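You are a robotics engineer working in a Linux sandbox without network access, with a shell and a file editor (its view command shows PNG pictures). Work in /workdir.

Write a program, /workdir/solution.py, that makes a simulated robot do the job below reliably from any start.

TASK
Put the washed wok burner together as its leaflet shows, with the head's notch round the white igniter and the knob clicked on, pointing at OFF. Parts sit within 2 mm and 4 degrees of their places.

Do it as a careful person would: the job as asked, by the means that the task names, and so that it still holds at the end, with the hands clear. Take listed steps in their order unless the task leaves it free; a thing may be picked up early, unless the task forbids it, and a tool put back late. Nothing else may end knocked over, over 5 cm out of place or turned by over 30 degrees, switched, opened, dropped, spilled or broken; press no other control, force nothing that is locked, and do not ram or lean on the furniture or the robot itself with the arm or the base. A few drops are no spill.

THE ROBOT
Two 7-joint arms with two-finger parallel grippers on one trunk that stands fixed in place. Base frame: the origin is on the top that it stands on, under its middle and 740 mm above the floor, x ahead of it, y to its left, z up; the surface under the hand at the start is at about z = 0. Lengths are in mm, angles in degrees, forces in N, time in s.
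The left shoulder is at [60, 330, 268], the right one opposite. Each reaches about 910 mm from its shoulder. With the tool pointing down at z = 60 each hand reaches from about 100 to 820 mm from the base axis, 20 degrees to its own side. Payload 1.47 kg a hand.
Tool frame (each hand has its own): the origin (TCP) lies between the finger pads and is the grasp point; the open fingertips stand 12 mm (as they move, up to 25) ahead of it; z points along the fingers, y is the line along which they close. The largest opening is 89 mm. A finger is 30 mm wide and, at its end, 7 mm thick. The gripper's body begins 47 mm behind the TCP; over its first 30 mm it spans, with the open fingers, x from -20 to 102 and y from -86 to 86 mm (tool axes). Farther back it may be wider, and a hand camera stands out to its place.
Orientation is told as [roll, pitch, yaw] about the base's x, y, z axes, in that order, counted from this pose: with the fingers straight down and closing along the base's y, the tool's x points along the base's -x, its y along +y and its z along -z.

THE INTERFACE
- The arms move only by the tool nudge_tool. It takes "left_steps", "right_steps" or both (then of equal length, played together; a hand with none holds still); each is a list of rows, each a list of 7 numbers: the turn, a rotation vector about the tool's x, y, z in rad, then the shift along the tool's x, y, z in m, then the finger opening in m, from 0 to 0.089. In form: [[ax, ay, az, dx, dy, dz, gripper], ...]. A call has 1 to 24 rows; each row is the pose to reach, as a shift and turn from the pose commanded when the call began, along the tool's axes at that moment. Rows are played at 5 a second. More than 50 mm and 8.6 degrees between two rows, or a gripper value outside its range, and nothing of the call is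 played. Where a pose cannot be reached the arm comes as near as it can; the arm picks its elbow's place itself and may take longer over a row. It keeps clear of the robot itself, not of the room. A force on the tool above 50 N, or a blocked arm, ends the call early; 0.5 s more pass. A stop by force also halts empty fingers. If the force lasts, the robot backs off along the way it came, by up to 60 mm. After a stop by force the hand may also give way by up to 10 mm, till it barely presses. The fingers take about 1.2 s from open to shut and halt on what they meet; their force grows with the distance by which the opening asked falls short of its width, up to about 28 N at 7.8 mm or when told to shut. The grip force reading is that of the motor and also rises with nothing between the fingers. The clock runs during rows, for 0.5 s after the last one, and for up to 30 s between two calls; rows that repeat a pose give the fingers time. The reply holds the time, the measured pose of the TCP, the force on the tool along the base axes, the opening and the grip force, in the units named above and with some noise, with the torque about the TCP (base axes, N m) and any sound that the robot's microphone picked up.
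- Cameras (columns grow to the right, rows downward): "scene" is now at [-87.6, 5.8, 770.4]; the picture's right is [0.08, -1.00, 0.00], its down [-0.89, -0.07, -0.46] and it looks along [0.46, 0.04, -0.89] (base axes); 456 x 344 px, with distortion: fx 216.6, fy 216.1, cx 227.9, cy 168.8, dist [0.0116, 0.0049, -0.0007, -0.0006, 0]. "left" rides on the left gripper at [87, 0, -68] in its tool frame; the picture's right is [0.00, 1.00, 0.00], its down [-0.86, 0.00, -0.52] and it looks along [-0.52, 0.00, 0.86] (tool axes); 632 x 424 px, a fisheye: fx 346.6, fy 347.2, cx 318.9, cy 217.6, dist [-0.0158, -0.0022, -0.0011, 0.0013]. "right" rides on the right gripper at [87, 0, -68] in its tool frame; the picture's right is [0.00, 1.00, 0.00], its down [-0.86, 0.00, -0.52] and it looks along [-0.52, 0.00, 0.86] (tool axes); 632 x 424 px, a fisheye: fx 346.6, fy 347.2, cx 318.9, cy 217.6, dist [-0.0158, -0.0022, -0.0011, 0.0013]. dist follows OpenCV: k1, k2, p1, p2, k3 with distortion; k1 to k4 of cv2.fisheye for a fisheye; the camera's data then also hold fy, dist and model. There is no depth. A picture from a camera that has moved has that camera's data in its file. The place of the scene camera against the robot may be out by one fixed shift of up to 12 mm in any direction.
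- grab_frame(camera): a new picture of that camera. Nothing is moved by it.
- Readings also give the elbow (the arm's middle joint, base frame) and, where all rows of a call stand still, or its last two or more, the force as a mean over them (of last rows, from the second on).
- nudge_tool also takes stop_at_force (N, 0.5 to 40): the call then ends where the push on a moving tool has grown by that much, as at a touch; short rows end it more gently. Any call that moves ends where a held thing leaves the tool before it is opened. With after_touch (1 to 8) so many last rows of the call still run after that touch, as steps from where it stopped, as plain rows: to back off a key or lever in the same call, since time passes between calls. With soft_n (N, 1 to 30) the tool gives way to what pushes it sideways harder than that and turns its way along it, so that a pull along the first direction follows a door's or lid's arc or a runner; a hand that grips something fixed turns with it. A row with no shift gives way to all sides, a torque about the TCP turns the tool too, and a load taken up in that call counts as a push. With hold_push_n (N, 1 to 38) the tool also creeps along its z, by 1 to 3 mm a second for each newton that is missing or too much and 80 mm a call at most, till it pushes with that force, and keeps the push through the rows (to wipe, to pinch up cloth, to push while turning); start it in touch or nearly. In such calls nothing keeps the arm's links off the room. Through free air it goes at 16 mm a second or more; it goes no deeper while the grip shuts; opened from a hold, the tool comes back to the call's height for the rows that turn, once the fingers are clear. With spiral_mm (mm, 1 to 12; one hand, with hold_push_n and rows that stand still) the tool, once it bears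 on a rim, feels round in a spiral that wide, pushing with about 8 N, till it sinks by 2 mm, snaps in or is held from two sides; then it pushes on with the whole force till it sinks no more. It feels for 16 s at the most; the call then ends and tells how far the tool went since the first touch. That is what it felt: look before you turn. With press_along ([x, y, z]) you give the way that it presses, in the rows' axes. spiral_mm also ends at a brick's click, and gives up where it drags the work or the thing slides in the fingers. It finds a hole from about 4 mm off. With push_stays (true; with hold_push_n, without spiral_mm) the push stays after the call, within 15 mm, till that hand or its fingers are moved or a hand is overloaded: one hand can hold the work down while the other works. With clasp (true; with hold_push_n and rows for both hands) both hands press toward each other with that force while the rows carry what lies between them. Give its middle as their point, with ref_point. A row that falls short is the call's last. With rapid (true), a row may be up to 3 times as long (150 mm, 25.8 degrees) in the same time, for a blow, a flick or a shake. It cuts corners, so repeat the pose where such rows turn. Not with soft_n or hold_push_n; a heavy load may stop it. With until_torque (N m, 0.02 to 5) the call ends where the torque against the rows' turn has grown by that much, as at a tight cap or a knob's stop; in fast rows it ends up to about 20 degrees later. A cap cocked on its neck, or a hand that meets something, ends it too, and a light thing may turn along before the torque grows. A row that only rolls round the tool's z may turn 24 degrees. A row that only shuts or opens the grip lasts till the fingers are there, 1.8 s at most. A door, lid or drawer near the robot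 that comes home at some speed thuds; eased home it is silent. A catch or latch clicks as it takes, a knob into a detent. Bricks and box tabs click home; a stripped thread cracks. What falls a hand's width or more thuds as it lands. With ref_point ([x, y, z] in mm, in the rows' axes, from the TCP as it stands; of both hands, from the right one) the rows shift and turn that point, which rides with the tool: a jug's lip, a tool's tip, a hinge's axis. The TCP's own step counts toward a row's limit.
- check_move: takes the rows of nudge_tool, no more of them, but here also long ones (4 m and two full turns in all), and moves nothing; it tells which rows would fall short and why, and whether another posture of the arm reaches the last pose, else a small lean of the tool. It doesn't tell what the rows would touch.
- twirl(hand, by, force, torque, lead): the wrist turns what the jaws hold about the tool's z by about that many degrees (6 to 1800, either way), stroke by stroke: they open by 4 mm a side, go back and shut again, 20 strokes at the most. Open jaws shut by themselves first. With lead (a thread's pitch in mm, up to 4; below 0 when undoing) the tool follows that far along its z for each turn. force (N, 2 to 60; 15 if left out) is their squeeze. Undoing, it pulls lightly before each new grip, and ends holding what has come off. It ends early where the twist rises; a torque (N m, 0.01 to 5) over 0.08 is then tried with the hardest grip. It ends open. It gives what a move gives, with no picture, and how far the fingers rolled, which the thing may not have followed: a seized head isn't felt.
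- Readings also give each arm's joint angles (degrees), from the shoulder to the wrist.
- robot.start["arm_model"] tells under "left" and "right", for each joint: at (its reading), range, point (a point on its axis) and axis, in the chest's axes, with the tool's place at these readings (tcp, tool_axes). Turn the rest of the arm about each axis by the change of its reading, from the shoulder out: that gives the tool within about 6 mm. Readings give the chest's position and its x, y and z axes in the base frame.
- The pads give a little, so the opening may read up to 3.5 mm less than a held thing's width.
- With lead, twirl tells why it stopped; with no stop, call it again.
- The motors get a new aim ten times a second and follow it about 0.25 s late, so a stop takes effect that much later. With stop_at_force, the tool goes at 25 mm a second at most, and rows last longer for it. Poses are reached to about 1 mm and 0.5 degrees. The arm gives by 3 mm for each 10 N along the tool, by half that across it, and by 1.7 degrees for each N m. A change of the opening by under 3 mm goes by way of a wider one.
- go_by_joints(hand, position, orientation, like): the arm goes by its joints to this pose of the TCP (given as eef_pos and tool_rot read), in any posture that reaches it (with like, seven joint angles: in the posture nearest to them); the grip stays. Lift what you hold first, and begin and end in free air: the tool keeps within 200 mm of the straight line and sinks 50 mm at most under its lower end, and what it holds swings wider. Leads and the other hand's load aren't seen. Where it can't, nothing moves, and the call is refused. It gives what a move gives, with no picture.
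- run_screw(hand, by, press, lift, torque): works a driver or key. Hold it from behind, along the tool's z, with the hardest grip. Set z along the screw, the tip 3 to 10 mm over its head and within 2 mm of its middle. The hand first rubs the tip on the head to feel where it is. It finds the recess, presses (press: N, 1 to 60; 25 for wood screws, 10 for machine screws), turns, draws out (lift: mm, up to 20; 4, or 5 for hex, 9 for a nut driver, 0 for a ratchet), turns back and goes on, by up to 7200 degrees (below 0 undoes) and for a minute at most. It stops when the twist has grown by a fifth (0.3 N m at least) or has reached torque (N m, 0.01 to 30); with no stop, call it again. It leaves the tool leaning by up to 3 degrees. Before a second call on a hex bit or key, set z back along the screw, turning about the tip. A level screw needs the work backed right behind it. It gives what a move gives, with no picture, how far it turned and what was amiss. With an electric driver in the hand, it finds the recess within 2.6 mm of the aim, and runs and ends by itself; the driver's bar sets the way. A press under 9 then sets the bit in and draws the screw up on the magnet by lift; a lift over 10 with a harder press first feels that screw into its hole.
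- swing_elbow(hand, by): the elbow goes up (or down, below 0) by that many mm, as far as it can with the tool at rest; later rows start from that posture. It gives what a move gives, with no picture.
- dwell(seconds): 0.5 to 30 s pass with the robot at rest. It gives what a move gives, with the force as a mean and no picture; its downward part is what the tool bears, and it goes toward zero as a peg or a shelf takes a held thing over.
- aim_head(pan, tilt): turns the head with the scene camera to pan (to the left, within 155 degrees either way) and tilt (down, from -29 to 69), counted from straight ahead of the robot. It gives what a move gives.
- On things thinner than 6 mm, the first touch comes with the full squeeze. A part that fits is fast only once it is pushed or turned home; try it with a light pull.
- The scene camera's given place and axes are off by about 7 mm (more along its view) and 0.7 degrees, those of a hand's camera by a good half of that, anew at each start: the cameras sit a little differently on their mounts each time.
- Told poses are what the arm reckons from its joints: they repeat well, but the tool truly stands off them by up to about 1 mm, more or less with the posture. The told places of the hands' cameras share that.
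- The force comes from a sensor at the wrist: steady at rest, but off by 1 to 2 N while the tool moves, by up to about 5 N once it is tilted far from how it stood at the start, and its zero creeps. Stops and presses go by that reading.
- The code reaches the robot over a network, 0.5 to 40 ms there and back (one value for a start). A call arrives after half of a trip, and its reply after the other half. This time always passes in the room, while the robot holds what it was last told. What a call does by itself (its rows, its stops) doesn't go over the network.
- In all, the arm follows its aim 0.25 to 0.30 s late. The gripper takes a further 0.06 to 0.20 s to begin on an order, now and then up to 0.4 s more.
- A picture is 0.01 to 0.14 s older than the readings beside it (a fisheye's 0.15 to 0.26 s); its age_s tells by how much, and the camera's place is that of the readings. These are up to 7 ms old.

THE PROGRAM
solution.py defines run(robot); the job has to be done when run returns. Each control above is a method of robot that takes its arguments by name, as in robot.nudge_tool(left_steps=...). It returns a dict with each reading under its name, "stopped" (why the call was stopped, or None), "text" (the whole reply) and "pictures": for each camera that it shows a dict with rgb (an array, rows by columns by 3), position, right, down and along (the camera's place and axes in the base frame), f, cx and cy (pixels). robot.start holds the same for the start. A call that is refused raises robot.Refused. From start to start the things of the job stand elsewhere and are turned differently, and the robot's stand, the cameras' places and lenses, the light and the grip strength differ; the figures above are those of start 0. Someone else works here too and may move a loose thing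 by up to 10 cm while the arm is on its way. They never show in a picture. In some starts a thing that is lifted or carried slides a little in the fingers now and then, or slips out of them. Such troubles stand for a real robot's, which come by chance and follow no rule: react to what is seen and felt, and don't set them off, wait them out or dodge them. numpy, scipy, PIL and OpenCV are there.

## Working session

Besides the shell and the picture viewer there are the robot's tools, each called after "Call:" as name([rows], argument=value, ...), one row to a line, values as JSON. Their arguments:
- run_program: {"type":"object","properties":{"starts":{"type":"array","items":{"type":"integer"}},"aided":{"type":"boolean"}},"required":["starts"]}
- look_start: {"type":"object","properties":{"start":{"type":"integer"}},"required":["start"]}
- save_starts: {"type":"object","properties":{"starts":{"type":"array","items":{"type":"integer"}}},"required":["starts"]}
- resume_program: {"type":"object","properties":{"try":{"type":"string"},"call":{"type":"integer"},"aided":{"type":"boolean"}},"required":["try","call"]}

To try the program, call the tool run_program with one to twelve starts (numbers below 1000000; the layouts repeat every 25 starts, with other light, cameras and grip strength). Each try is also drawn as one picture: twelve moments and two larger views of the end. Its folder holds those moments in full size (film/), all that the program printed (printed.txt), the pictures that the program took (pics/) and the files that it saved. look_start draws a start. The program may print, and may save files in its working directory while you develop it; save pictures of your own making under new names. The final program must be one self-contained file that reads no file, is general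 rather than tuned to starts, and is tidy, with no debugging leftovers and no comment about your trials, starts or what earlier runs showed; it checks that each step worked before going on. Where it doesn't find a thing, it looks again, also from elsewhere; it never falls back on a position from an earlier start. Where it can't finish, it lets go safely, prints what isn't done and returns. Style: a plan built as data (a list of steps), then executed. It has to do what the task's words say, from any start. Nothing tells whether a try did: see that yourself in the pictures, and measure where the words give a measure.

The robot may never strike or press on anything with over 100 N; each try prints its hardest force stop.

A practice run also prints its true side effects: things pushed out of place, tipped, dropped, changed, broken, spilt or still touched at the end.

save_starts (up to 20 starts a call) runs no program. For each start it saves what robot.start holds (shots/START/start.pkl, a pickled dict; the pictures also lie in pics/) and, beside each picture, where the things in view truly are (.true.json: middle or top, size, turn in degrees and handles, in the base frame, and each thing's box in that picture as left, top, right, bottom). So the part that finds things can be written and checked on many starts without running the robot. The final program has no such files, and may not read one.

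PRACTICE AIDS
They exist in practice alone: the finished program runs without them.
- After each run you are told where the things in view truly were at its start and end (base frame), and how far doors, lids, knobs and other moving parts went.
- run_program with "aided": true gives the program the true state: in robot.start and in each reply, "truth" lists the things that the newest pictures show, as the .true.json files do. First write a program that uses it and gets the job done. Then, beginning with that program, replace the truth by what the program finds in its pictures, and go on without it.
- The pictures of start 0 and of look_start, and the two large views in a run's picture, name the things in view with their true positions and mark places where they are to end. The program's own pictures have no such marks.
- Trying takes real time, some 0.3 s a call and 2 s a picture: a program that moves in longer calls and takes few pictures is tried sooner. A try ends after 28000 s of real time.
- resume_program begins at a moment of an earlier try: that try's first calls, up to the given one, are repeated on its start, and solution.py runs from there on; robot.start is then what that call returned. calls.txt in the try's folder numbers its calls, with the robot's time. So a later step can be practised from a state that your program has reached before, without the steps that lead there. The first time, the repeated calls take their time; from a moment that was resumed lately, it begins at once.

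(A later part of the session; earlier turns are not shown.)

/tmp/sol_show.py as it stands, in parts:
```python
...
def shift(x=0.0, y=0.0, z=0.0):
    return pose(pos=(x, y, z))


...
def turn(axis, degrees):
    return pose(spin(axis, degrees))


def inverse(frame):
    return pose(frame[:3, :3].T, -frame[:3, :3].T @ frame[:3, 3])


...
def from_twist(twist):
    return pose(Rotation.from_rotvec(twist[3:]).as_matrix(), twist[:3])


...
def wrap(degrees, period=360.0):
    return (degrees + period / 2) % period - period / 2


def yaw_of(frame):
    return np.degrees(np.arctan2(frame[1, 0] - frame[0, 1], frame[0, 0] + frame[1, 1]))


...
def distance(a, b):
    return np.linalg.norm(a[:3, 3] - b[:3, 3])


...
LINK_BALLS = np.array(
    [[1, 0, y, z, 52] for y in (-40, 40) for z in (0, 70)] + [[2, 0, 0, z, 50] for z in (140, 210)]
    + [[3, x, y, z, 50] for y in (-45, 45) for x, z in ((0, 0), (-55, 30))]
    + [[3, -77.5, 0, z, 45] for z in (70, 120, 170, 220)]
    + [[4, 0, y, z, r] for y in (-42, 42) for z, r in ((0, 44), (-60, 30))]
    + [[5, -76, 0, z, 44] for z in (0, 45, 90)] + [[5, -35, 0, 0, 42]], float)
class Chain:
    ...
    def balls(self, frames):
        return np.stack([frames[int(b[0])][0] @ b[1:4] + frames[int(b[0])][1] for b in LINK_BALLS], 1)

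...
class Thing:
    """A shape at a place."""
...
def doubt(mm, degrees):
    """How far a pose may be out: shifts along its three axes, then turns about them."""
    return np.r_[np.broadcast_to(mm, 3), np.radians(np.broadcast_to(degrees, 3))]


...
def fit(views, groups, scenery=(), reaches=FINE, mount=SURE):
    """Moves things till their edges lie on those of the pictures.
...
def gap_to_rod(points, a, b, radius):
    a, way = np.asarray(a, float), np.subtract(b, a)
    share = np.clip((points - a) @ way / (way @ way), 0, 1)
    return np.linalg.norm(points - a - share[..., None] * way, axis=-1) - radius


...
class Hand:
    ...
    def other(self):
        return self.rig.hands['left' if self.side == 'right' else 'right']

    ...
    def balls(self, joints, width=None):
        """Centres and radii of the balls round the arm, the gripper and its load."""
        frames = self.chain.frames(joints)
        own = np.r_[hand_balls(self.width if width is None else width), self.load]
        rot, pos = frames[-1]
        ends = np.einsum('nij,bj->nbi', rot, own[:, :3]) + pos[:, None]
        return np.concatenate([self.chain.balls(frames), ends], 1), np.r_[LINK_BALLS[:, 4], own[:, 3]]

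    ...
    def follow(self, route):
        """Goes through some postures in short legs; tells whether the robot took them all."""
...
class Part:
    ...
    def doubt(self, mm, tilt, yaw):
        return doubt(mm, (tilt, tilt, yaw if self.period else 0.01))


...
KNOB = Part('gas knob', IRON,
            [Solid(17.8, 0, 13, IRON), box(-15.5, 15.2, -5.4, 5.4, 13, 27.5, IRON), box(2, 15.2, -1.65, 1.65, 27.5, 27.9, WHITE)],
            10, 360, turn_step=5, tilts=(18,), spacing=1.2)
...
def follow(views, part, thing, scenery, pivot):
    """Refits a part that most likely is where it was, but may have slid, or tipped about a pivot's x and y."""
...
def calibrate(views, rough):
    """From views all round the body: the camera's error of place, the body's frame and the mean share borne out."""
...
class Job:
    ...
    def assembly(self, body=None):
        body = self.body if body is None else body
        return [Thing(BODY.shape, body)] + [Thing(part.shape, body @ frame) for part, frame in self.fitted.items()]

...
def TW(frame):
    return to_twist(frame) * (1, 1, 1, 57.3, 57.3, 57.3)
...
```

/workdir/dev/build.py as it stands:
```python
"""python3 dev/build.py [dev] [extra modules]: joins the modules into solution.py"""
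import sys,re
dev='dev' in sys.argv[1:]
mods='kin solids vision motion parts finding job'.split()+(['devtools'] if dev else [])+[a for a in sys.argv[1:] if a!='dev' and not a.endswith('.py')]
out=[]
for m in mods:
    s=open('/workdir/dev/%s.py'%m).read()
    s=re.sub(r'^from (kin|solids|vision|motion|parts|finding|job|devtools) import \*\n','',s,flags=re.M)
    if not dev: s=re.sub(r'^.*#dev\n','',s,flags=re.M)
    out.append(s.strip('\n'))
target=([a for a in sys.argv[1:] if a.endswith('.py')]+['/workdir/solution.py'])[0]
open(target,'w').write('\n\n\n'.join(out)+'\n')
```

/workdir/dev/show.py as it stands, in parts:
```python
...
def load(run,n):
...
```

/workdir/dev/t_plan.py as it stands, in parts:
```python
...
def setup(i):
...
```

View /tmp/m.png

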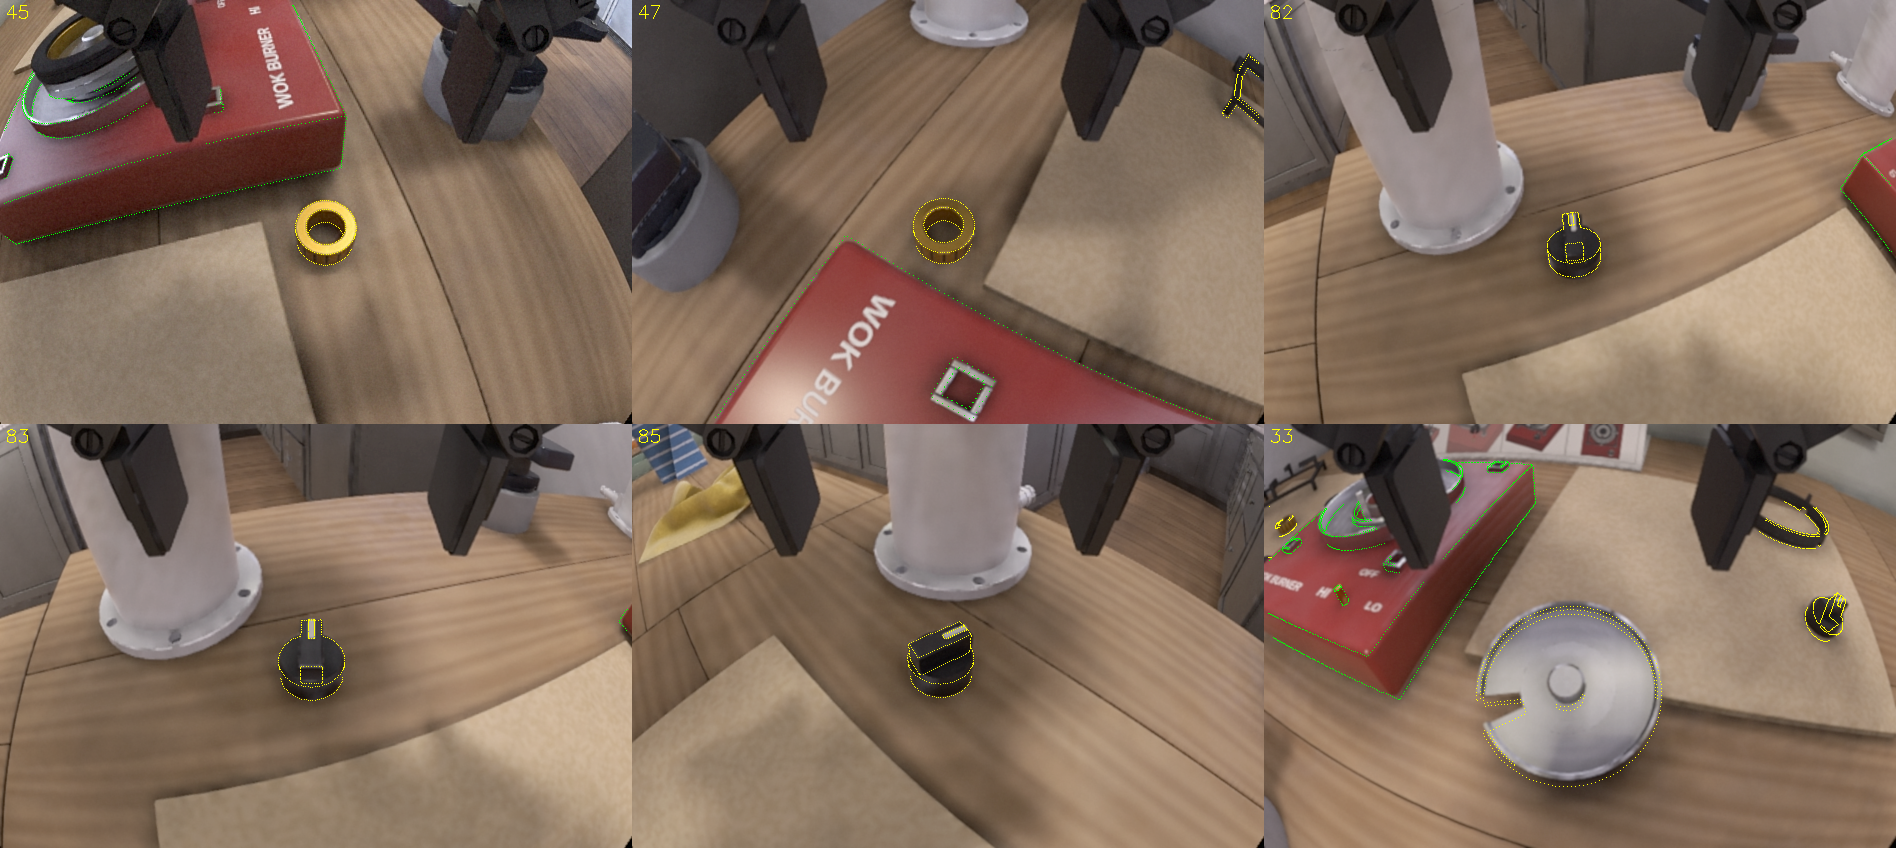

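```bash
cd /workdir; cat > /tmp/post.py <<'E'
import sys,glob,pickle
sys.path.insert(0,'/workdir/dev')
from t_plan import *
job=setup(17)
def gaps(h,q,oq):
    c,r=h.balls(np.array(q,float)[None],89); c=c[0]
    links = np.r_[LINK_BALLS[:, 0], np.full(len(r) - len(LINK_BALLS), 7)]
    pole=gap_to_rod(c,(10,0,0),(-40,0,700),35)-r
    col=gap_to_rod(c,h.other.chain.shoulder*(1,1,0),h.other.chain.shoulder,60)-r
    p,s=h.other.balls(np.array(oq,float)[None],89)
    ap=(np.linalg.norm(c[:,None]-p[0],axis=-1)-s).min(1)-r
    return pole.min(), 'pole %.0f (link %d at %s) col %.0f other %.0f'%(pole.min(),links[pole.argmin()],c[pole.argmin()].round(),col.min(),ap.min())
for q in ([81,21,-2,106,12,53,87],[90,17,-6,116,-22,47,-133],[84,15,-6,113,2,52,-93],[84,17,0,116,-25,48,-149]):
    print('REF',q,gaps(job.hands['left'],q,job.hands['right'].rest)[1])
rows=[]
for f in sorted(glob.glob('/workdir/runs/01[034]_*/p*.pkl')):
    r=pickle.load(open(f,'rb'))
    for s,o in (('left','right'),('right','left')):
        if 'reply' in r: rows.append((s,tuple(np.round(r['reply'][s+'_joint angles'])),tuple(np.round(r['reply'][o+'_joint angles']))))
pickle.dump(sorted(set(rows)),open('/tmp/accepted.pkl','wb'))
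rows=sorted(set(rows),key=lambda e:gaps(job.hands[e[0]],e[1],e[2])[0])
for s,q,w in rows[:14]:
    print(s,np.array(q),gaps(job.hands[s],q,w)[1])
E
python3 /tmp/post.py
```

```text
REF [81, 21, -2, 106, 12, 53, 87] pole 55 (link 3 at [ 52. 114. 548.]) col 31 other 23
REF [90, 17, -6, 116, -22, 47, -133] pole 28 (link 4 at [ 56. -57. 385.]) col 32 other 18
REF [84, 15, -6, 113, 2, 52, -93] pole 64 (link 3 at [117.  27. 494.]) col 52 other 35
REF [84, 17, 0, 116, -25, 48, -149] pole 32 (link 4 at [ 62. -55. 384.]) col 49 other 27
right [ 84.  37.  -8.  85.  -2.  56. -12.] pole 10 (link 3 at [ 55. -51. 498.]) col 13 other 26
left [  74.    6.   11.  122.   13.   53. -102.] pole 17 (link 4 at [ 54. -31. 450.]) col 39 other 25
left [  76.   10.    9.  125.   14.   46. -105.] pole 18 (link 4 at [ 56. -36. 411.]) col 40 other 38
right [ 82.  36.  -6.  82.  -3.  61. -12.] pole 19 (link 3 at [ 61. -57. 506.]) col 17 other 27
left [ 66.   8.  16. 129. -29.  44. -53.] pole 22 (link 4 at [ 79. -39. 343.]) col 88 other 80
left [78. 43. -1. 73.  1. 64. 23.] pole 23 (link 3 at [ 77.  37. 482.]) col 12 other 40
left [ 59.   3.  23. 126. -24.  51. -60.] pole 24 (link 4 at [ 76. -43. 391.]) col 90 other 70
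left [77. 57. -2. 48.  3. 83. 11.] pole 25 (link 3 at [ 89.  10. 428.]) col 21 other 51
right [ 76.  51.   6.  57. -11.  79. -42.] pole 25 (link 3 at [ 85. -24. 458.]) col 18 other 27
right [ 73.  65.  12.  32. -13.  83.  20.] pole 29 (link 3 at [ 90. -43. 354.]) col 55 other 52
right [ 89.  10.  -9. 128. -24.  32.  25.] pole 29 (link 4 at [ 77.   8. 377.]) col 66 other 59
right [ 101.  -33.  -15.  165.  -21.   73. -158.] pole 29 (link 5 at [ 69. -70. 334.]) col 302 other 266
right [ 74.   5.   5. 132. -13.  46. -67.] pole 30 (link 4 at [ 89.  32. 352.]) col 117 other 107
right [ 78.  35.  -1.  84.  -4.  69. -31.] pole 31 (link 3 at [ 72. -62. 511.]) col 29 other 31
```

View /workdir/runs/014_start8/film.png

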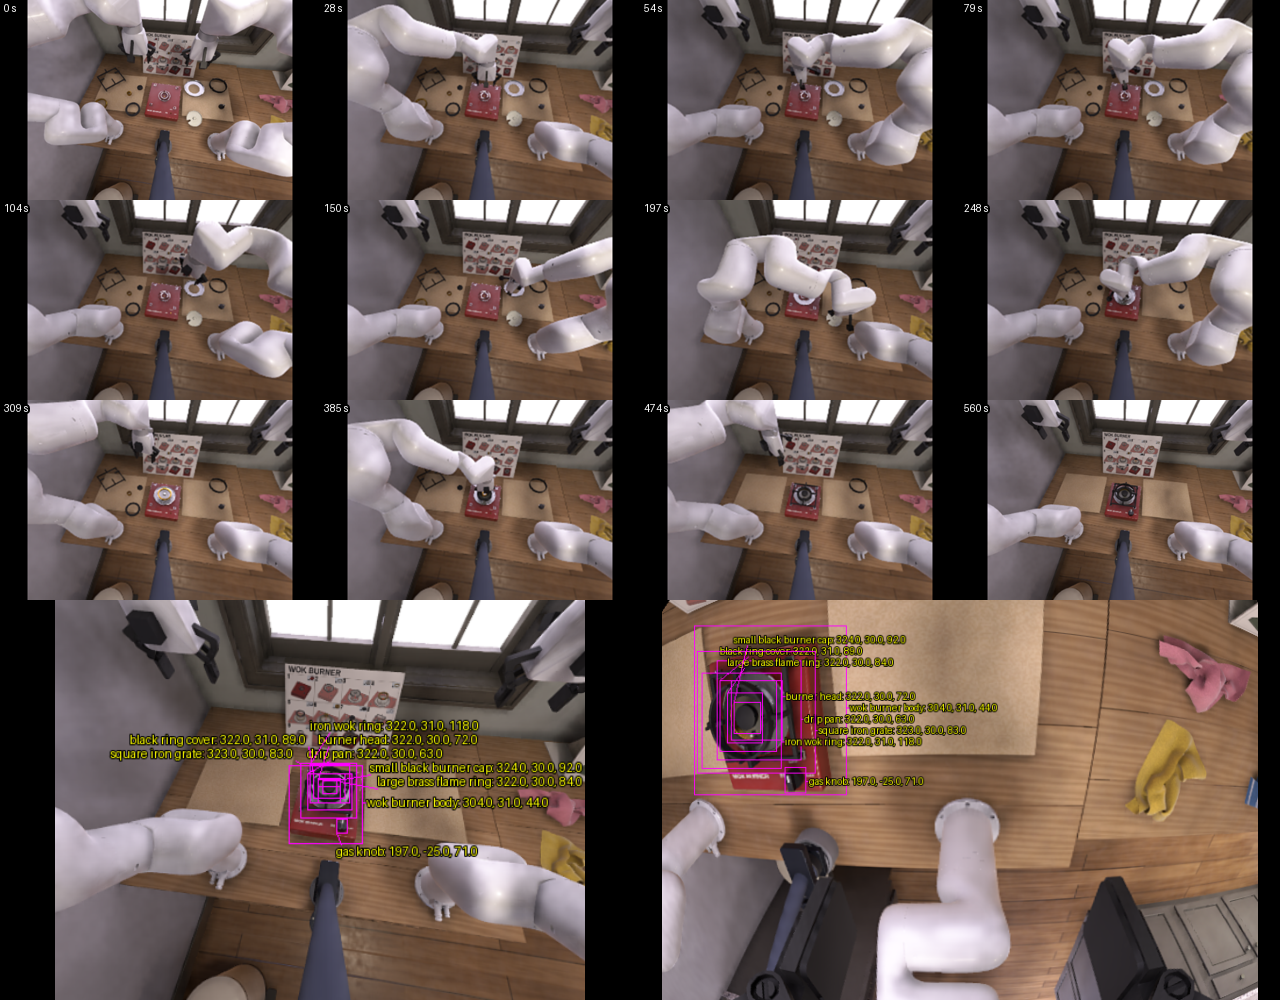

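```bash
cd /workdir; cat > /tmp/rel.py <<'E'
import sys,glob,time
sys.path.insert(0,'/workdir/dev')
from show import *
def est(v,part,frame,others):
    things=[Thing(t.shape,t.frame) for t in v.assembly if t.shape is not part.shape]
    th=Thing(part.shape,frame)
    fit([v],[(things,doubt((1.5,1.5,.7),(.15,.15,.4)))],[th])
    th,sh=follow([v],part,th,things,th.frame)
    return inverse(things[0].frame)@th.frame,things[0].frame
out={}
for run in sys.argv[1:]:
  fs=sorted(glob.glob(f'/workdir/runs/{run}/p*.pkl')); vs=[load(run,int(f[-7:-4])) for f in fs[14:]]
  for a,b in zip(vs,vs[1:]):
    if a.part and not b.part and a.part in b.loose and distance(a.tool,a.assembly[0].frame)<200 and a.part is not KNOB and a.side==b.side and distance(a.tool,b.tool)<100:
        fa,body=est(a,a.part,a.held.frame,[]); fb,_=est(b,a.part,b.loose[a.part].frame,[])
        R=(inverse(body)@a.tool)[:3,:3]
        d=R.T@((fb-fa)[:3,3]*(1,1,0))
        yaw=wrap(yaw_of(fb)-yaw_of(fa))
        out.setdefault(a.part.name,[]).append((run[4:],a.side[0],'before',R.T@(fa[:3,3]*(1,1,0)),'shift(tool xy)',d[:2],'fall %.1f'%(fa-fb)[2,3],'after %.1f'%np.hypot(*fb[:2,3]),'side %.0f'%np.sign(inverse(a.tool)[1,:]@a.held.frame[:,3]),'yaw %.1f'%yaw))
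for k,l in out.items():
    print(k)
    for e in l: print('  ',*[x[:2].round(1) if isinstance(x,np.ndarray) else x for x in e])
E
python3 /tmp/rel.py $(ls runs | grep 014_)
```

```text
drip pan
   start0 r before [ 0.8 -0.3] shift(tool xy) [-0.7  1. ] fall 1.2 after 0.7 side 1 yaw -0.0
   start14 r before [-0.1  0.8] shift(tool xy) [0.1 0. ] fall 0.4 after 0.8 side 1 yaw -0.2
   start15 r before [ 0.1 -0.4] shift(tool xy) [0.1 0.1] fall 0.1 after 0.4 side 1 yaw -0.0
   start16 r before [ 0.4 -0.2] shift(tool xy) [-0.   0.1] fall 0.3 after 0.4 side 1 yaw -0.0
   start17 r before [ 0.3 -0.5] shift(tool xy) [0.1 0. ] fall 0.5 after 0.7 side 1 yaw -0.1
   start2 r before [0.  0.4] shift(tool xy) [0.1 0.3] fall 0.2 after 0.7 side -1 yaw 0.1
   start3 r before [0.1 0.2] shift(tool xy) [-0.1 -0.1] fall -0.0 after 0.2 side -1 yaw 0.0
   start4 r before [-0.2  0.1] shift(tool xy) [ 0.6 -0.2] fall 0.4 after 0.4 side 1 yaw -0.1
   start5 r before [ 0.2 -0.4] shift(tool xy) [-0.  0.] fall 0.2 after 0.4 side 1 yaw 0.1
   start7 r before [0.1 0.3] shift(tool xy) [-0.1 -0.1] fall 0.7 after 0.2 side 1 yaw -0.0
   start8 r before [ 0.6 -0.3] shift(tool xy) [-0.7  1.2] fall 1.1 after 0.9 side 1 yaw 0.0
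   start9 r before [ 0.7 -0.4] shift(tool xy) [ 0.1 -0. ] fall -0.0 after 0.9 side 1 yaw -0.1
burner head
   start0 r before [-0.2  0.8] shift(tool xy) [ 0.2 -0.1] fall 0.1 after 0.7 side 1 yaw -0.2
   start14 l before [-0.2 -0.5] shift(tool xy) [-0. -0.] fall 0.2 after 0.5 side -1 yaw 0.0
   start15 r before [0.1 0. ] shift(tool xy) [-0.5 -0.5] fall -0.0 after 0.6 side -1 yaw -0.4
   start16 l before [ 0.1 -0.3] shift(tool xy) [0.  0.1] fall -0.2 after 0.2 side -1 yaw 0.1
   start17 l before [-0.2 -0.2] shift(tool xy) [-0.2  0.1] fall 0.6 after 0.4 side 1 yaw -0.1
   start2 r before [0.1 0.3] shift(tool xy) [0. 0.] fall -0.1 after 0.3 side -1 yaw -0.2
   start3 l before [ 0.2 -0. ] shift(tool xy) [-0.1 -0.1] fall 0.2 after 0.1 side -1 yaw -0.1
   start4 r before [-0.3 -0. ] shift(tool xy) [ 0.1 -0.1] fall 0.0 after 0.2 side -1 yaw -0.2
   start5 l before [0. 0.] shift(tool xy) [ 0.2 -0.3] fall -0.0 after 0.3 side 1 yaw 0.2
   start7 l before [-0.1 -0.3] shift(tool xy) [-0.2  0.2] fall 0.2 after 0.3 side -1 yaw 0.0
   start8 r before [-0.4  0. ] shift(tool xy) [-0.1 -0.3] fall 0.1 after 0.6 side 1 yaw -0.4
   start9 l before [0.5 0.1] shift(tool xy) [-0.1  0.3] fall -0.2 after 0.5 side 1 yaw 0.1
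brass flame ring
   start0 l before [0.1 0.2] shift(tool xy) [0.  0.1] fall 4.2 after 0.4 side -1 yaw 0.1
   start14 l before [0.  0.1] shift(tool xy) [0.1 0.1] fall 0.2 after 0.2 side 1 yaw 0.1
   start15 l before [0.2 0.3] shift(tool xy) [0.3 0. ] fall 1.7 after 0.6 side -1 yaw 0.0
   start16 l before [0.1 0.1] shift(tool xy) [0.2 0.9] fall 4.1 after 1.0 side -1 yaw 0.1
   start17 l before [ 0.4 -0.9] shift(tool xy) [0.8 0. ] fall 3.1 after 1.5 side 1 yaw -0.0
   start2 r before [0.5 0.5] shift(tool xy) [0.8 0.7] fall 4.2 after 1.7 side -1 yaw 0.1
   start3 l before [ 0.1 -0.1] shift(tool xy) [-0.1 -0. ] fall 4.7 after 0.1 side 1 yaw 0.0
   start4 l before [-0.4  0.3] shift(tool xy) [0.3 0.3] fall 4.3 after 0.6 side -1 yaw 0.0
   start5 l before [ 0.5 -0.4] shift(tool xy) [-0.3  0.1] fall 4.0 after 0.3 side 1 yaw 0.0
   start7 r before [0.2 0.2] shift(tool xy) [0.6 0.4] fall 3.3 after 1.0 side -1 yaw 0.1
   start8 l before [ 0.2 -0. ] shift(tool xy) [0.8 0.7] fall 3.8 after 1.1 side -1 yaw -0.0
   start9 l before [ 0.3 -0. ] shift(tool xy) [0.3 0.2] fall 3.7 after 0.7 side -1 yaw 0.1
black ring cover
   start0 r before [0.2 0.8] shift(tool xy) [-0.1 -0.4] fall 0.9 after 0.4 side -1 yaw 0.1
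   start14 r before [0.5 0.5] shift(tool xy) [ 0.1 -0.1] fall 3.9 after 0.7 side -1 yaw -0.1
   start15 l before [ 0.2 -0.3] shift(tool xy) [ 0.2 -2.5] fall 0.9 after 2.8 side -1 yaw 0.2
   start15 r before [ 1.2 -0.5] shift(tool xy) [-0.2  0.1] fall 0.8 after 1.1 side 1 yaw -0.1
   start16 l before [0.2 0.3] shift(tool xy) [0.2 1.3] fall 2.0 after 1.6 side -1 yaw 0.0
   start17 r before [0.1 1.2] shift(tool xy) [-0.   0.2] fall 2.8 after 1.4 side -1 yaw -0.0
   start2 r before [-0.1  1.1] shift(tool xy) [-0.1  0.2] fall 2.9 after 1.3 side -1 yaw -0.0
   start3 r before [ 0.3 -0.4] shift(tool xy) [0.1 0.4] fall 3.7 after 0.4 side -1 yaw 0.0
   start4 l before [-0.4  0.7] shift(tool xy) [-0.1 -0.1] fall 2.6 after 0.8 side -1 yaw 0.0
   start5 r before [-0.4  0.4] shift(tool xy) [-0.1  0.3] fall 2.7 after 0.8 side -1 yaw 0.0
   start7 r before [-0.   0.9] shift(tool xy) [0.3 0.5] fall 3.6 after 1.4 side -1 yaw 0.0
   start8 r before [ 0.1 -0.1] shift(tool xy) [-0.   0.1] fall -0.1 after 0.1 side -1 yaw 0.1
   start9 l before [1.1 0.5] shift(tool xy) [-0.5 -1.5] fall 2.2 after 1.2 side -1 yaw -0.1
brass flame crown
   start0 l before [0.2 0.1] shift(tool xy) [ 0.3 -0.1] fall 0.3 after 0.5 side -1 yaw 0.0
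   start14 r before [0.1 0.7] shift(tool xy) [ 0.2 -0.4] fall -0.1 after 0.4 side 1 yaw -0.1
   start15 l before [ 0.2 -0.3] shift(tool xy) [0.9 0. ] fall -0.7 after 1.1 side 1 yaw -0.0
   start16 r before [-0.  -0.1] shift(tool xy) [0.3 0.2] fall 0.1 after 0.3 side 1 yaw -0.0
   start17 r before [ 0.7 -0.1] shift(tool xy) [ 0.2 -0.1] fall 0.0 after 1.0 side -1 yaw 0.0
   start2 l before [0.7 0.2] shift(tool xy) [ 0.3 -0. ] fall -0.1 after 1.1 side 1 yaw 0.0
   start3 r before [-0.  -0.2] shift(tool xy) [0.7 0.1] fall -1.0 after 0.7 side 1 yaw -0.1
   start4 l before [ 0.1 -0.1] shift(tool xy) [ 0.3 -0.1] fall 0.0 after 0.4 side 1 yaw -0.0
   start5 l before [-0.9  0. ] shift(tool xy) [ 0.5 -0. ] fall -0.6 after 0.4 side -1 yaw 0.1
   start7 l before [0.1 0.1] shift(tool xy) [ 0.7 -0.3] fall -0.6 after 0.9 side 1 yaw 0.0
   start8 l before [ 0.5 -0.2] shift(tool xy) [ 0.2 -0. ] fall -0.1 after 0.7 side 1 yaw 0.0
   start9 l before [ 0.5 -0.1] shift(tool xy) [0.5 0. ] fall -0.5 after 1.0 side 1 yaw 0.0
black burner cap
   start0 l before [0.5 0.5] shift(tool xy) [0.  0.1] fall 0.4 after 0.7 side -1 yaw -0.0
   start14 l before [ 0.7 -0. ] shift(tool xy) [-0.2 -0.2] fall 0.4 after 0.6 side 1 yaw 0.1
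   start15 l before [ 0.8 -0.2] shift(tool xy) [ 0.  -0.1] fall 0.4 after 0.8 side 1 yaw -0.0
   start16 l before [-0.1 -0.2] shift(tool xy) [0.3 0. ] fall -0.2 after 0.2 side -1 yaw -0.0
   start17 l before [1.3 0.3] shift(tool xy) [-0.   0.4] fall 0.3 after 1.4 side -1 yaw -0.1
   start2 r before [-0.3  0.4] shift(tool xy) [ 0.5 -0. ] fall 4.0 after 0.4 side 1 yaw 0.0
   start3 l before [-0.4 -0.1] shift(tool xy) [ 0.1 -0. ] fall -0.1 after 0.4 side -1 yaw 0.0
   start4 l before [-0.2  0.5] shift(tool xy) [ 0.3 -0.1] fall -0.1 after 0.4 side 1 yaw 0.0
   start5 l before [ 0.6 -0.3] shift(tool xy) [0.1 0. ] fall 0.2 after 0.7 side -1 yaw 0.1
   start7 l before [0.1 0.4] shift(tool xy) [ 0.2 -0. ] fall -0.0 after 0.5 side 1 yaw -0.0
   start8 l before [ 1.1 -0.2] shift(tool xy) [-0.4  0.3] fall 0.6 after 0.6 side 1 yaw 0.1
   start9 r before [0.7 0.1] shift(tool xy) [-0.2 -0. ] fall 0.5 after 0.5 side -1 yaw 0.1
square grate
   start0 l before [ 0.1 -0.2] shift(tool xy) [0.2 0.5] fall -0.1 after 0.5 side -1 yaw 0.0
   start14 l before [-0.3  0.2] shift(tool xy) [-0.1  0. ] fall 0.2 after 0.5 side -1 yaw -0.0
   start15 l before [ 0.1 -0.3] shift(tool xy) [ 0.2 -0.4] fall 0.4 after 0.7 side 1 yaw 0.0
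   start16 l before [-0.2 -0.2] shift(tool xy) [0.1 0.1] fall -0.2 after 0.2 side 1 yaw -0.1
   start17 l before [0.  0.1] shift(tool xy) [-0.   0.1] fall 0.2 after 0.3 side -1 yaw 0.0
   start2 l before [-0.1 -0.1] shift(tool xy) [-0.   0.3] fall -0.0 after 0.2 side 1 yaw 0.1
   start3 l before [ 0.7 -0.5] shift(tool xy) [-0.   0.1] fall -0.3 after 0.8 side -1 yaw 0.0
   start4 l before [-0.1 -0.4] shift(tool xy) [-0.2  0.1] fall 0.3 after 0.4 side 1 yaw 0.0
   start5 l before [ 0.1 -0.4] shift(tool xy) [-0.1  0. ] fall -0.0 after 0.4 side 1 yaw -0.0
   start7 l before [ 0.4 -0.2] shift(tool xy) [0.1 0. ] fall -0.1 after 0.5 side -1 yaw 0.1
   start8 l before [-0.2 -0.3] shift(tool xy) [ 0.2 -0.3] fall 0.0 after 0.6 side -1 yaw -0.0
   start9 l before [-0.   0.1] shift(tool xy) [0.2 0.2] fall -0.0 after 0.3 side -1 yaw 0.2
wok ring
   start0 r before [ 0.2 -0.7] shift(tool xy) [0.2 0.3] fall 0.2 after 0.5 side 1 yaw -0.1
   start14 r before [-0.1  0.3] shift(tool xy) [-0.5 -0.1] fall -0.1 after 0.6 side -1 yaw -0.2
   start15 r before [ 0.2 -0.2] shift(tool xy) [-0.8 -0.2] fall -0.1 after 0.7 side 1 yaw 0.1
   start16 r before [0.1 0.1] shift(tool xy) [ 0.  -0.5] fall -0.5 after 0.4 side 1 yaw 0.1
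   start17 r before [ 0.2 -0.7] shift(tool xy) [ 0.1 -0.4] fall 0.1 after 1.2 side 1 yaw 0.1
   start2 r before [-0.   0.1] shift(tool xy) [0.1 0.1] fall 0.0 after 0.2 side 1 yaw -0.1
   start3 r before [0.3 0.2] shift(tool xy) [ 0.1 -0.2] fall -0.1 after 0.3 side 1 yaw 0.1
   start4 r before [ 0.5 -0.2] shift(tool xy) [-0.4  0. ] fall -0.0 after 0.2 side 1 yaw 0.1
   start5 r before [-0.4 -0.4] shift(tool xy) [ 0.2 -0.2] fall 0.1 after 0.6 side 1 yaw 0.1
   start7 r before [0.9 0.5] shift(tool xy) [-0.2 -0.3] fall 0.0 after 0.8 side -1 yaw -0.0
   start8 r before [-0.3  0.2] shift(tool xy) [ 0.2 -0.4] fall 0.0 after 0.2 side 1 yaw -0.1
   start9 r before [-0.1 -0.5] shift(tool xy) [0.1 0. ] fall -0.0 after 0.5 side 1 yaw -0.3
```

```bash
cd /workdir; cat > /tmp/tc.py <<'E'
import sys,glob,time,re
sys.path.insert(0,'/workdir/dev')
from show import *
rng=np.random.default_rng(0)
for run in sys.argv[1:]:
    log=open(f'/workdir/runs/{run}/printed.txt').read()
    body=load(run,25).st['body']; mounts=load(run,25).st['mounts']
    for n,side in re.findall(r'p(\d+)\] calibrated (\w+)',log):
        n=int(n); out=[]
        for k in range(2):
            vs=[load(run,i) for i in range(n-3,n+1)]
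            extra=from_twist(rng.normal(0,1,6)*doubt(3,0.3))
            for v in vs: v.told=v.told@extra; v.frame=v.told.copy()
            rough=shift(*rng.normal(0,5,2))@body@turn(2,rng.normal(0,1))
            t=time.time(); m,b,sh=calibrate(vs,rough)
            out.append('%.2f %.1f %.1fs'%(sh,distance(extra@m,mounts[side]),time.time()-t))
        print(run,side,n,TW(mounts[side])[:3],out,flush=True)
E
python3 /tmp/tc.py 014_start3 014_start8 014_start14 014_start15 014_start5 014_start4 014_start17
```

```text
014_start3 left 5 [-4.72  1.08 -2.72] ['0.74 0.1 1.4s', '0.75 0.1 1.3s']
014_start3 right 10 [  4.49  -1.98 -11.69] ['0.73 1.2 1.3s', '0.18 12.1 1.3s']
014_start3 right 15 [  4.49  -1.98 -11.69] ['0.16 15.6 1.3s', '0.20 15.0 1.3s']
014_start8 left 5 [-2.04  0.88 -0.03] ['0.70 0.1 1.5s', '0.70 0.1 1.4s']
014_start8 right 10 [-2.26 -3.2   2.13] ['0.71 0.5 1.4s', '0.71 0.3 1.3s']
014_start8 right 15 [-2.26 -3.2   2.13] ['0.18 9.3 1.2s', '0.72 1.0 1.2s']
014_start8 right 20 [-2.26 -3.2   2.13] ['0.72 0.0 1.3s', '0.72 0.0 1.3s']
014_start14 left 5 [-5.07  0.82 -4.1 ] ['0.74 0.2 1.2s', '0.74 0.4 1.3s']
014_start14 right 10 [-2.3  -4.21  4.88] ['0.62 0.6 1.2s', '0.65 0.6 1.2s']
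014_start14 right 15 [-2.3  -4.21  4.88] ['0.66 0.2 1.2s', '0.66 0.2 1.2s']
014_start14 right 20 [-2.3  -4.21  4.88] ['0.67 0.1 1.3s', '0.67 0.1 1.3s']
014_start15 left 5 [-1.81 -2.23  0.41] ['0.76 0.2 1.3s', '0.76 0.3 1.2s']
014_start15 right 10 [ 5.75 -0.88 -7.17] ['0.69 0.1 1.3s', '0.69 0.0 1.2s']
014_start5 left 5 [ 4.93 -2.29 -7.73] ['0.75 0.3 1.3s', '0.75 1.1 1.4s']
014_start5 right 10 [ 1.02  3.33 -7.48] ['0.25 8.3 1.3s', '0.69 0.7 1.3s']
014_start4 left 5 [ 2.46  4.93 -6.38] ['0.77 0.3 1.5s', '0.77 0.1 1.3s']
014_start4 right 10 [ 3.59  0.19 -0.89] ['0.73 0.0 1.4s', '0.72 0.4 1.3s']
014_start17 left 5 [ 3.89 -0.68 -6.56] ['0.74 0.3 1.3s', '0.74 0.1 1.3s']
014_start17 right 10 [ 0.82 -3.56 -1.55] ['0.73 0.0 1.3s', '0.73 0.1 1.4s']
```

```bash
cd /workdir; ls dev runs; wc -l dev/*.py solution.py; cat dev/build.py; cat dev/devtools.py
```

```text
dev:
base0.py
build.py
camlib.py
col.py
crop.py
devtools.py
finding.py
id2.py
id3.py
id4.py
id_body.py
id_parts.py
ident.py
job.py
kin.py
kin_test.py
mont.py
motion.py
motion_old.py
parts.py
reach.py
restore.py
show.py
solids.py
t_cal.py
t_find.py
t_like.py
t_plan.py
vision.py
x3.py
x4.py
x5.py
x6.py
x7.py

runs:
002_start1
003_start0
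004_start1
005_start17
006_start6
007_start6
008_start6
009_start6
010_start6
011_start6
012_start6
013_start0
013_start1
013_start17
014_start0
014_start14
014_start15
014_start16
014_start17
014_start2
014_start3
014_start4
014_start5
014_start7
014_start8
014_start9
    62 dev/base0.py
    12 dev/build.py
    26 dev/camlib.py
    30 dev/col.py
    14 dev/crop.py
    45 dev/devtools.py
   116 dev/finding.py
    23 dev/id2.py
    13 dev/id3.py
    29 dev/id4.py
    16 dev/id_body.py
    44 dev/id_parts.py
   112 dev/ident.py
   508 dev/job.py
   146 dev/kin.py
    15 dev/kin_test.py
    19 dev/mont.py
   306 dev/motion.py
   225 dev/motion_old.py
   109 dev/parts.py
    35 dev/reach.py
    12 dev/restore.py
    33 dev/show.py
   147 dev/solids.py
    26 dev/t_cal.py
    22 dev/t_find.py
     8 dev/t_like.py
    40 dev/t_plan.py
   215 dev/vision.py
    23 dev/x3.py
    80 dev/x4.py
    91 dev/x5.py
    19 dev/x6.py
    16 dev/x7.py
  1600 solution.py
  4237 total
"""python3 dev/build.py [dev] [extra modules]: joins the modules into solution.py"""
import sys,re
dev='dev' in sys.argv[1:]
mods='kin solids vision motion parts finding job'.split()+(['devtools'] if dev else [])+[a for a in sys.argv[1:] if a!='dev' and not a.endswith('.py')]
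out=[]
for m in mods:
    s=open('/workdir/dev/%s.py'%m).read()
    s=re.sub(r'^from (kin|solids|vision|motion|parts|finding|job|devtools) import \*\n','',s,flags=re.M)
    if not dev: s=re.sub(r'^.*#dev\n','',s,flags=re.M)
    out.append(s.strip('\n'))
target=([a for a in sys.argv[1:] if a.endswith('.py')]+['/workdir/solution.py'])[0]
open(target,'w').write('\n\n\n'.join(out)+'\n')
import pickle as _pickle, time as _time
np.set_printoptions(precision=2, suppress=True, linewidth=200)
_T = {}
_J = []
_NAMES = {'drip pan': 'drip pan', 'burner head': 'burner head', 'brass flame ring': 'large brass flame ring', 'black ring cover': 'black ring cover',
          'brass flame crown': 'small brass flame crown', 'black burner cap': 'small black burner cap', 'square grate': 'square iron grate',
          'wok ring': 'iron wok ring', 'gas knob': 'gas knob'}
def LOG(*a):
    print('[%d p%d]' % (_J[0].rig.calls if _J else 0, _T.get('n', 0)), *[round(float(x), 2) if isinstance(x, (float, np.floating)) else x for x in a], flush=True)
def TW(frame):
    return to_twist(frame) * (1, 1, 1, 57.3, 57.3, 57.3)
def ERR(part, thing):
    f = thing.frame; t = _T.get(_NAMES[part.name])
    s = 'at %s t%.1f y%.1f' % (f[:3, 3].round(1), tilt_of(f), yaw_of(f))
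    if not t: return s
    c = apply(f, UP * t['size'][2] / 2) - t['centre']
    y = wrap(yaw_of(f) - t['yaw'] - {'burner head': -90, 'gas knob': 90}.get(part.name, 0), part.period) if part.period else 0
    return s + ' | ERR %s yaw %.1f true tilt %d' % (c.round(1), y, t['tilt'])
def DEV(job):
    _J[:] = [job]; robot = job.rig.robot
    def look(self):
        self.rig.call('dwell', seconds=0.5)
        r = robot.grab_frame(camera=self.side); self.rig.calls += 1
        for t in r.get('truth') or []:
            if 'size' in t: _T[t['name']] = t
        r['reply'] = {k: v for k, v in self.rig.reply.items() if k != 'pictures'}
        r['state'] = dict(mount=self.mount, body=job.body, fitted={p.name: f for p, f in job.fitted.items()}, loose={p.name: t.frame for p, t in job.loose.items()},
                          part=self.part and self.part.name, held=self.held, call=self.rig.calls, mounts={s: h.mount for s, h in job.hands.items()},
                          wall=job.room.left_wall, leaflet=job.room.tall['leaflet'].frame)
        _T['n'] = _T.get('n', 0) + 1
        _pickle.dump(r, open('p%03d.pkl' % _T['n'], 'wb'))
        view = View(r['pictures'][self.side], self.mount)
        view.hand = [Thing(hand_shape(self.width), self.tool)]
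        return view
    Hand.look = look
    def call(self, control, **arguments):
        self.calls += 1
        try: self.reply = getattr(robot, control)(**arguments)
        except robot.Refused as e:
            LOG('REFUSED', control, str(e)[:150], np.round(arguments.get('like', 0))); raise
        if self.reply['stopped'] and 'as much as was asked' not in self.reply['stopped']: LOG('STOPPED', control, self.reply['stopped'][:200])
        extra = {k: v for k, v in self.reply.items() if not k.startswith(('left', 'right', 'chest', 'head', 'text', 'truth', 'time', 'stopped', 'pictures'))}
        if extra: LOG('EXTRA', extra)
        return self.reply['stopped']
    Rig.call = call
```

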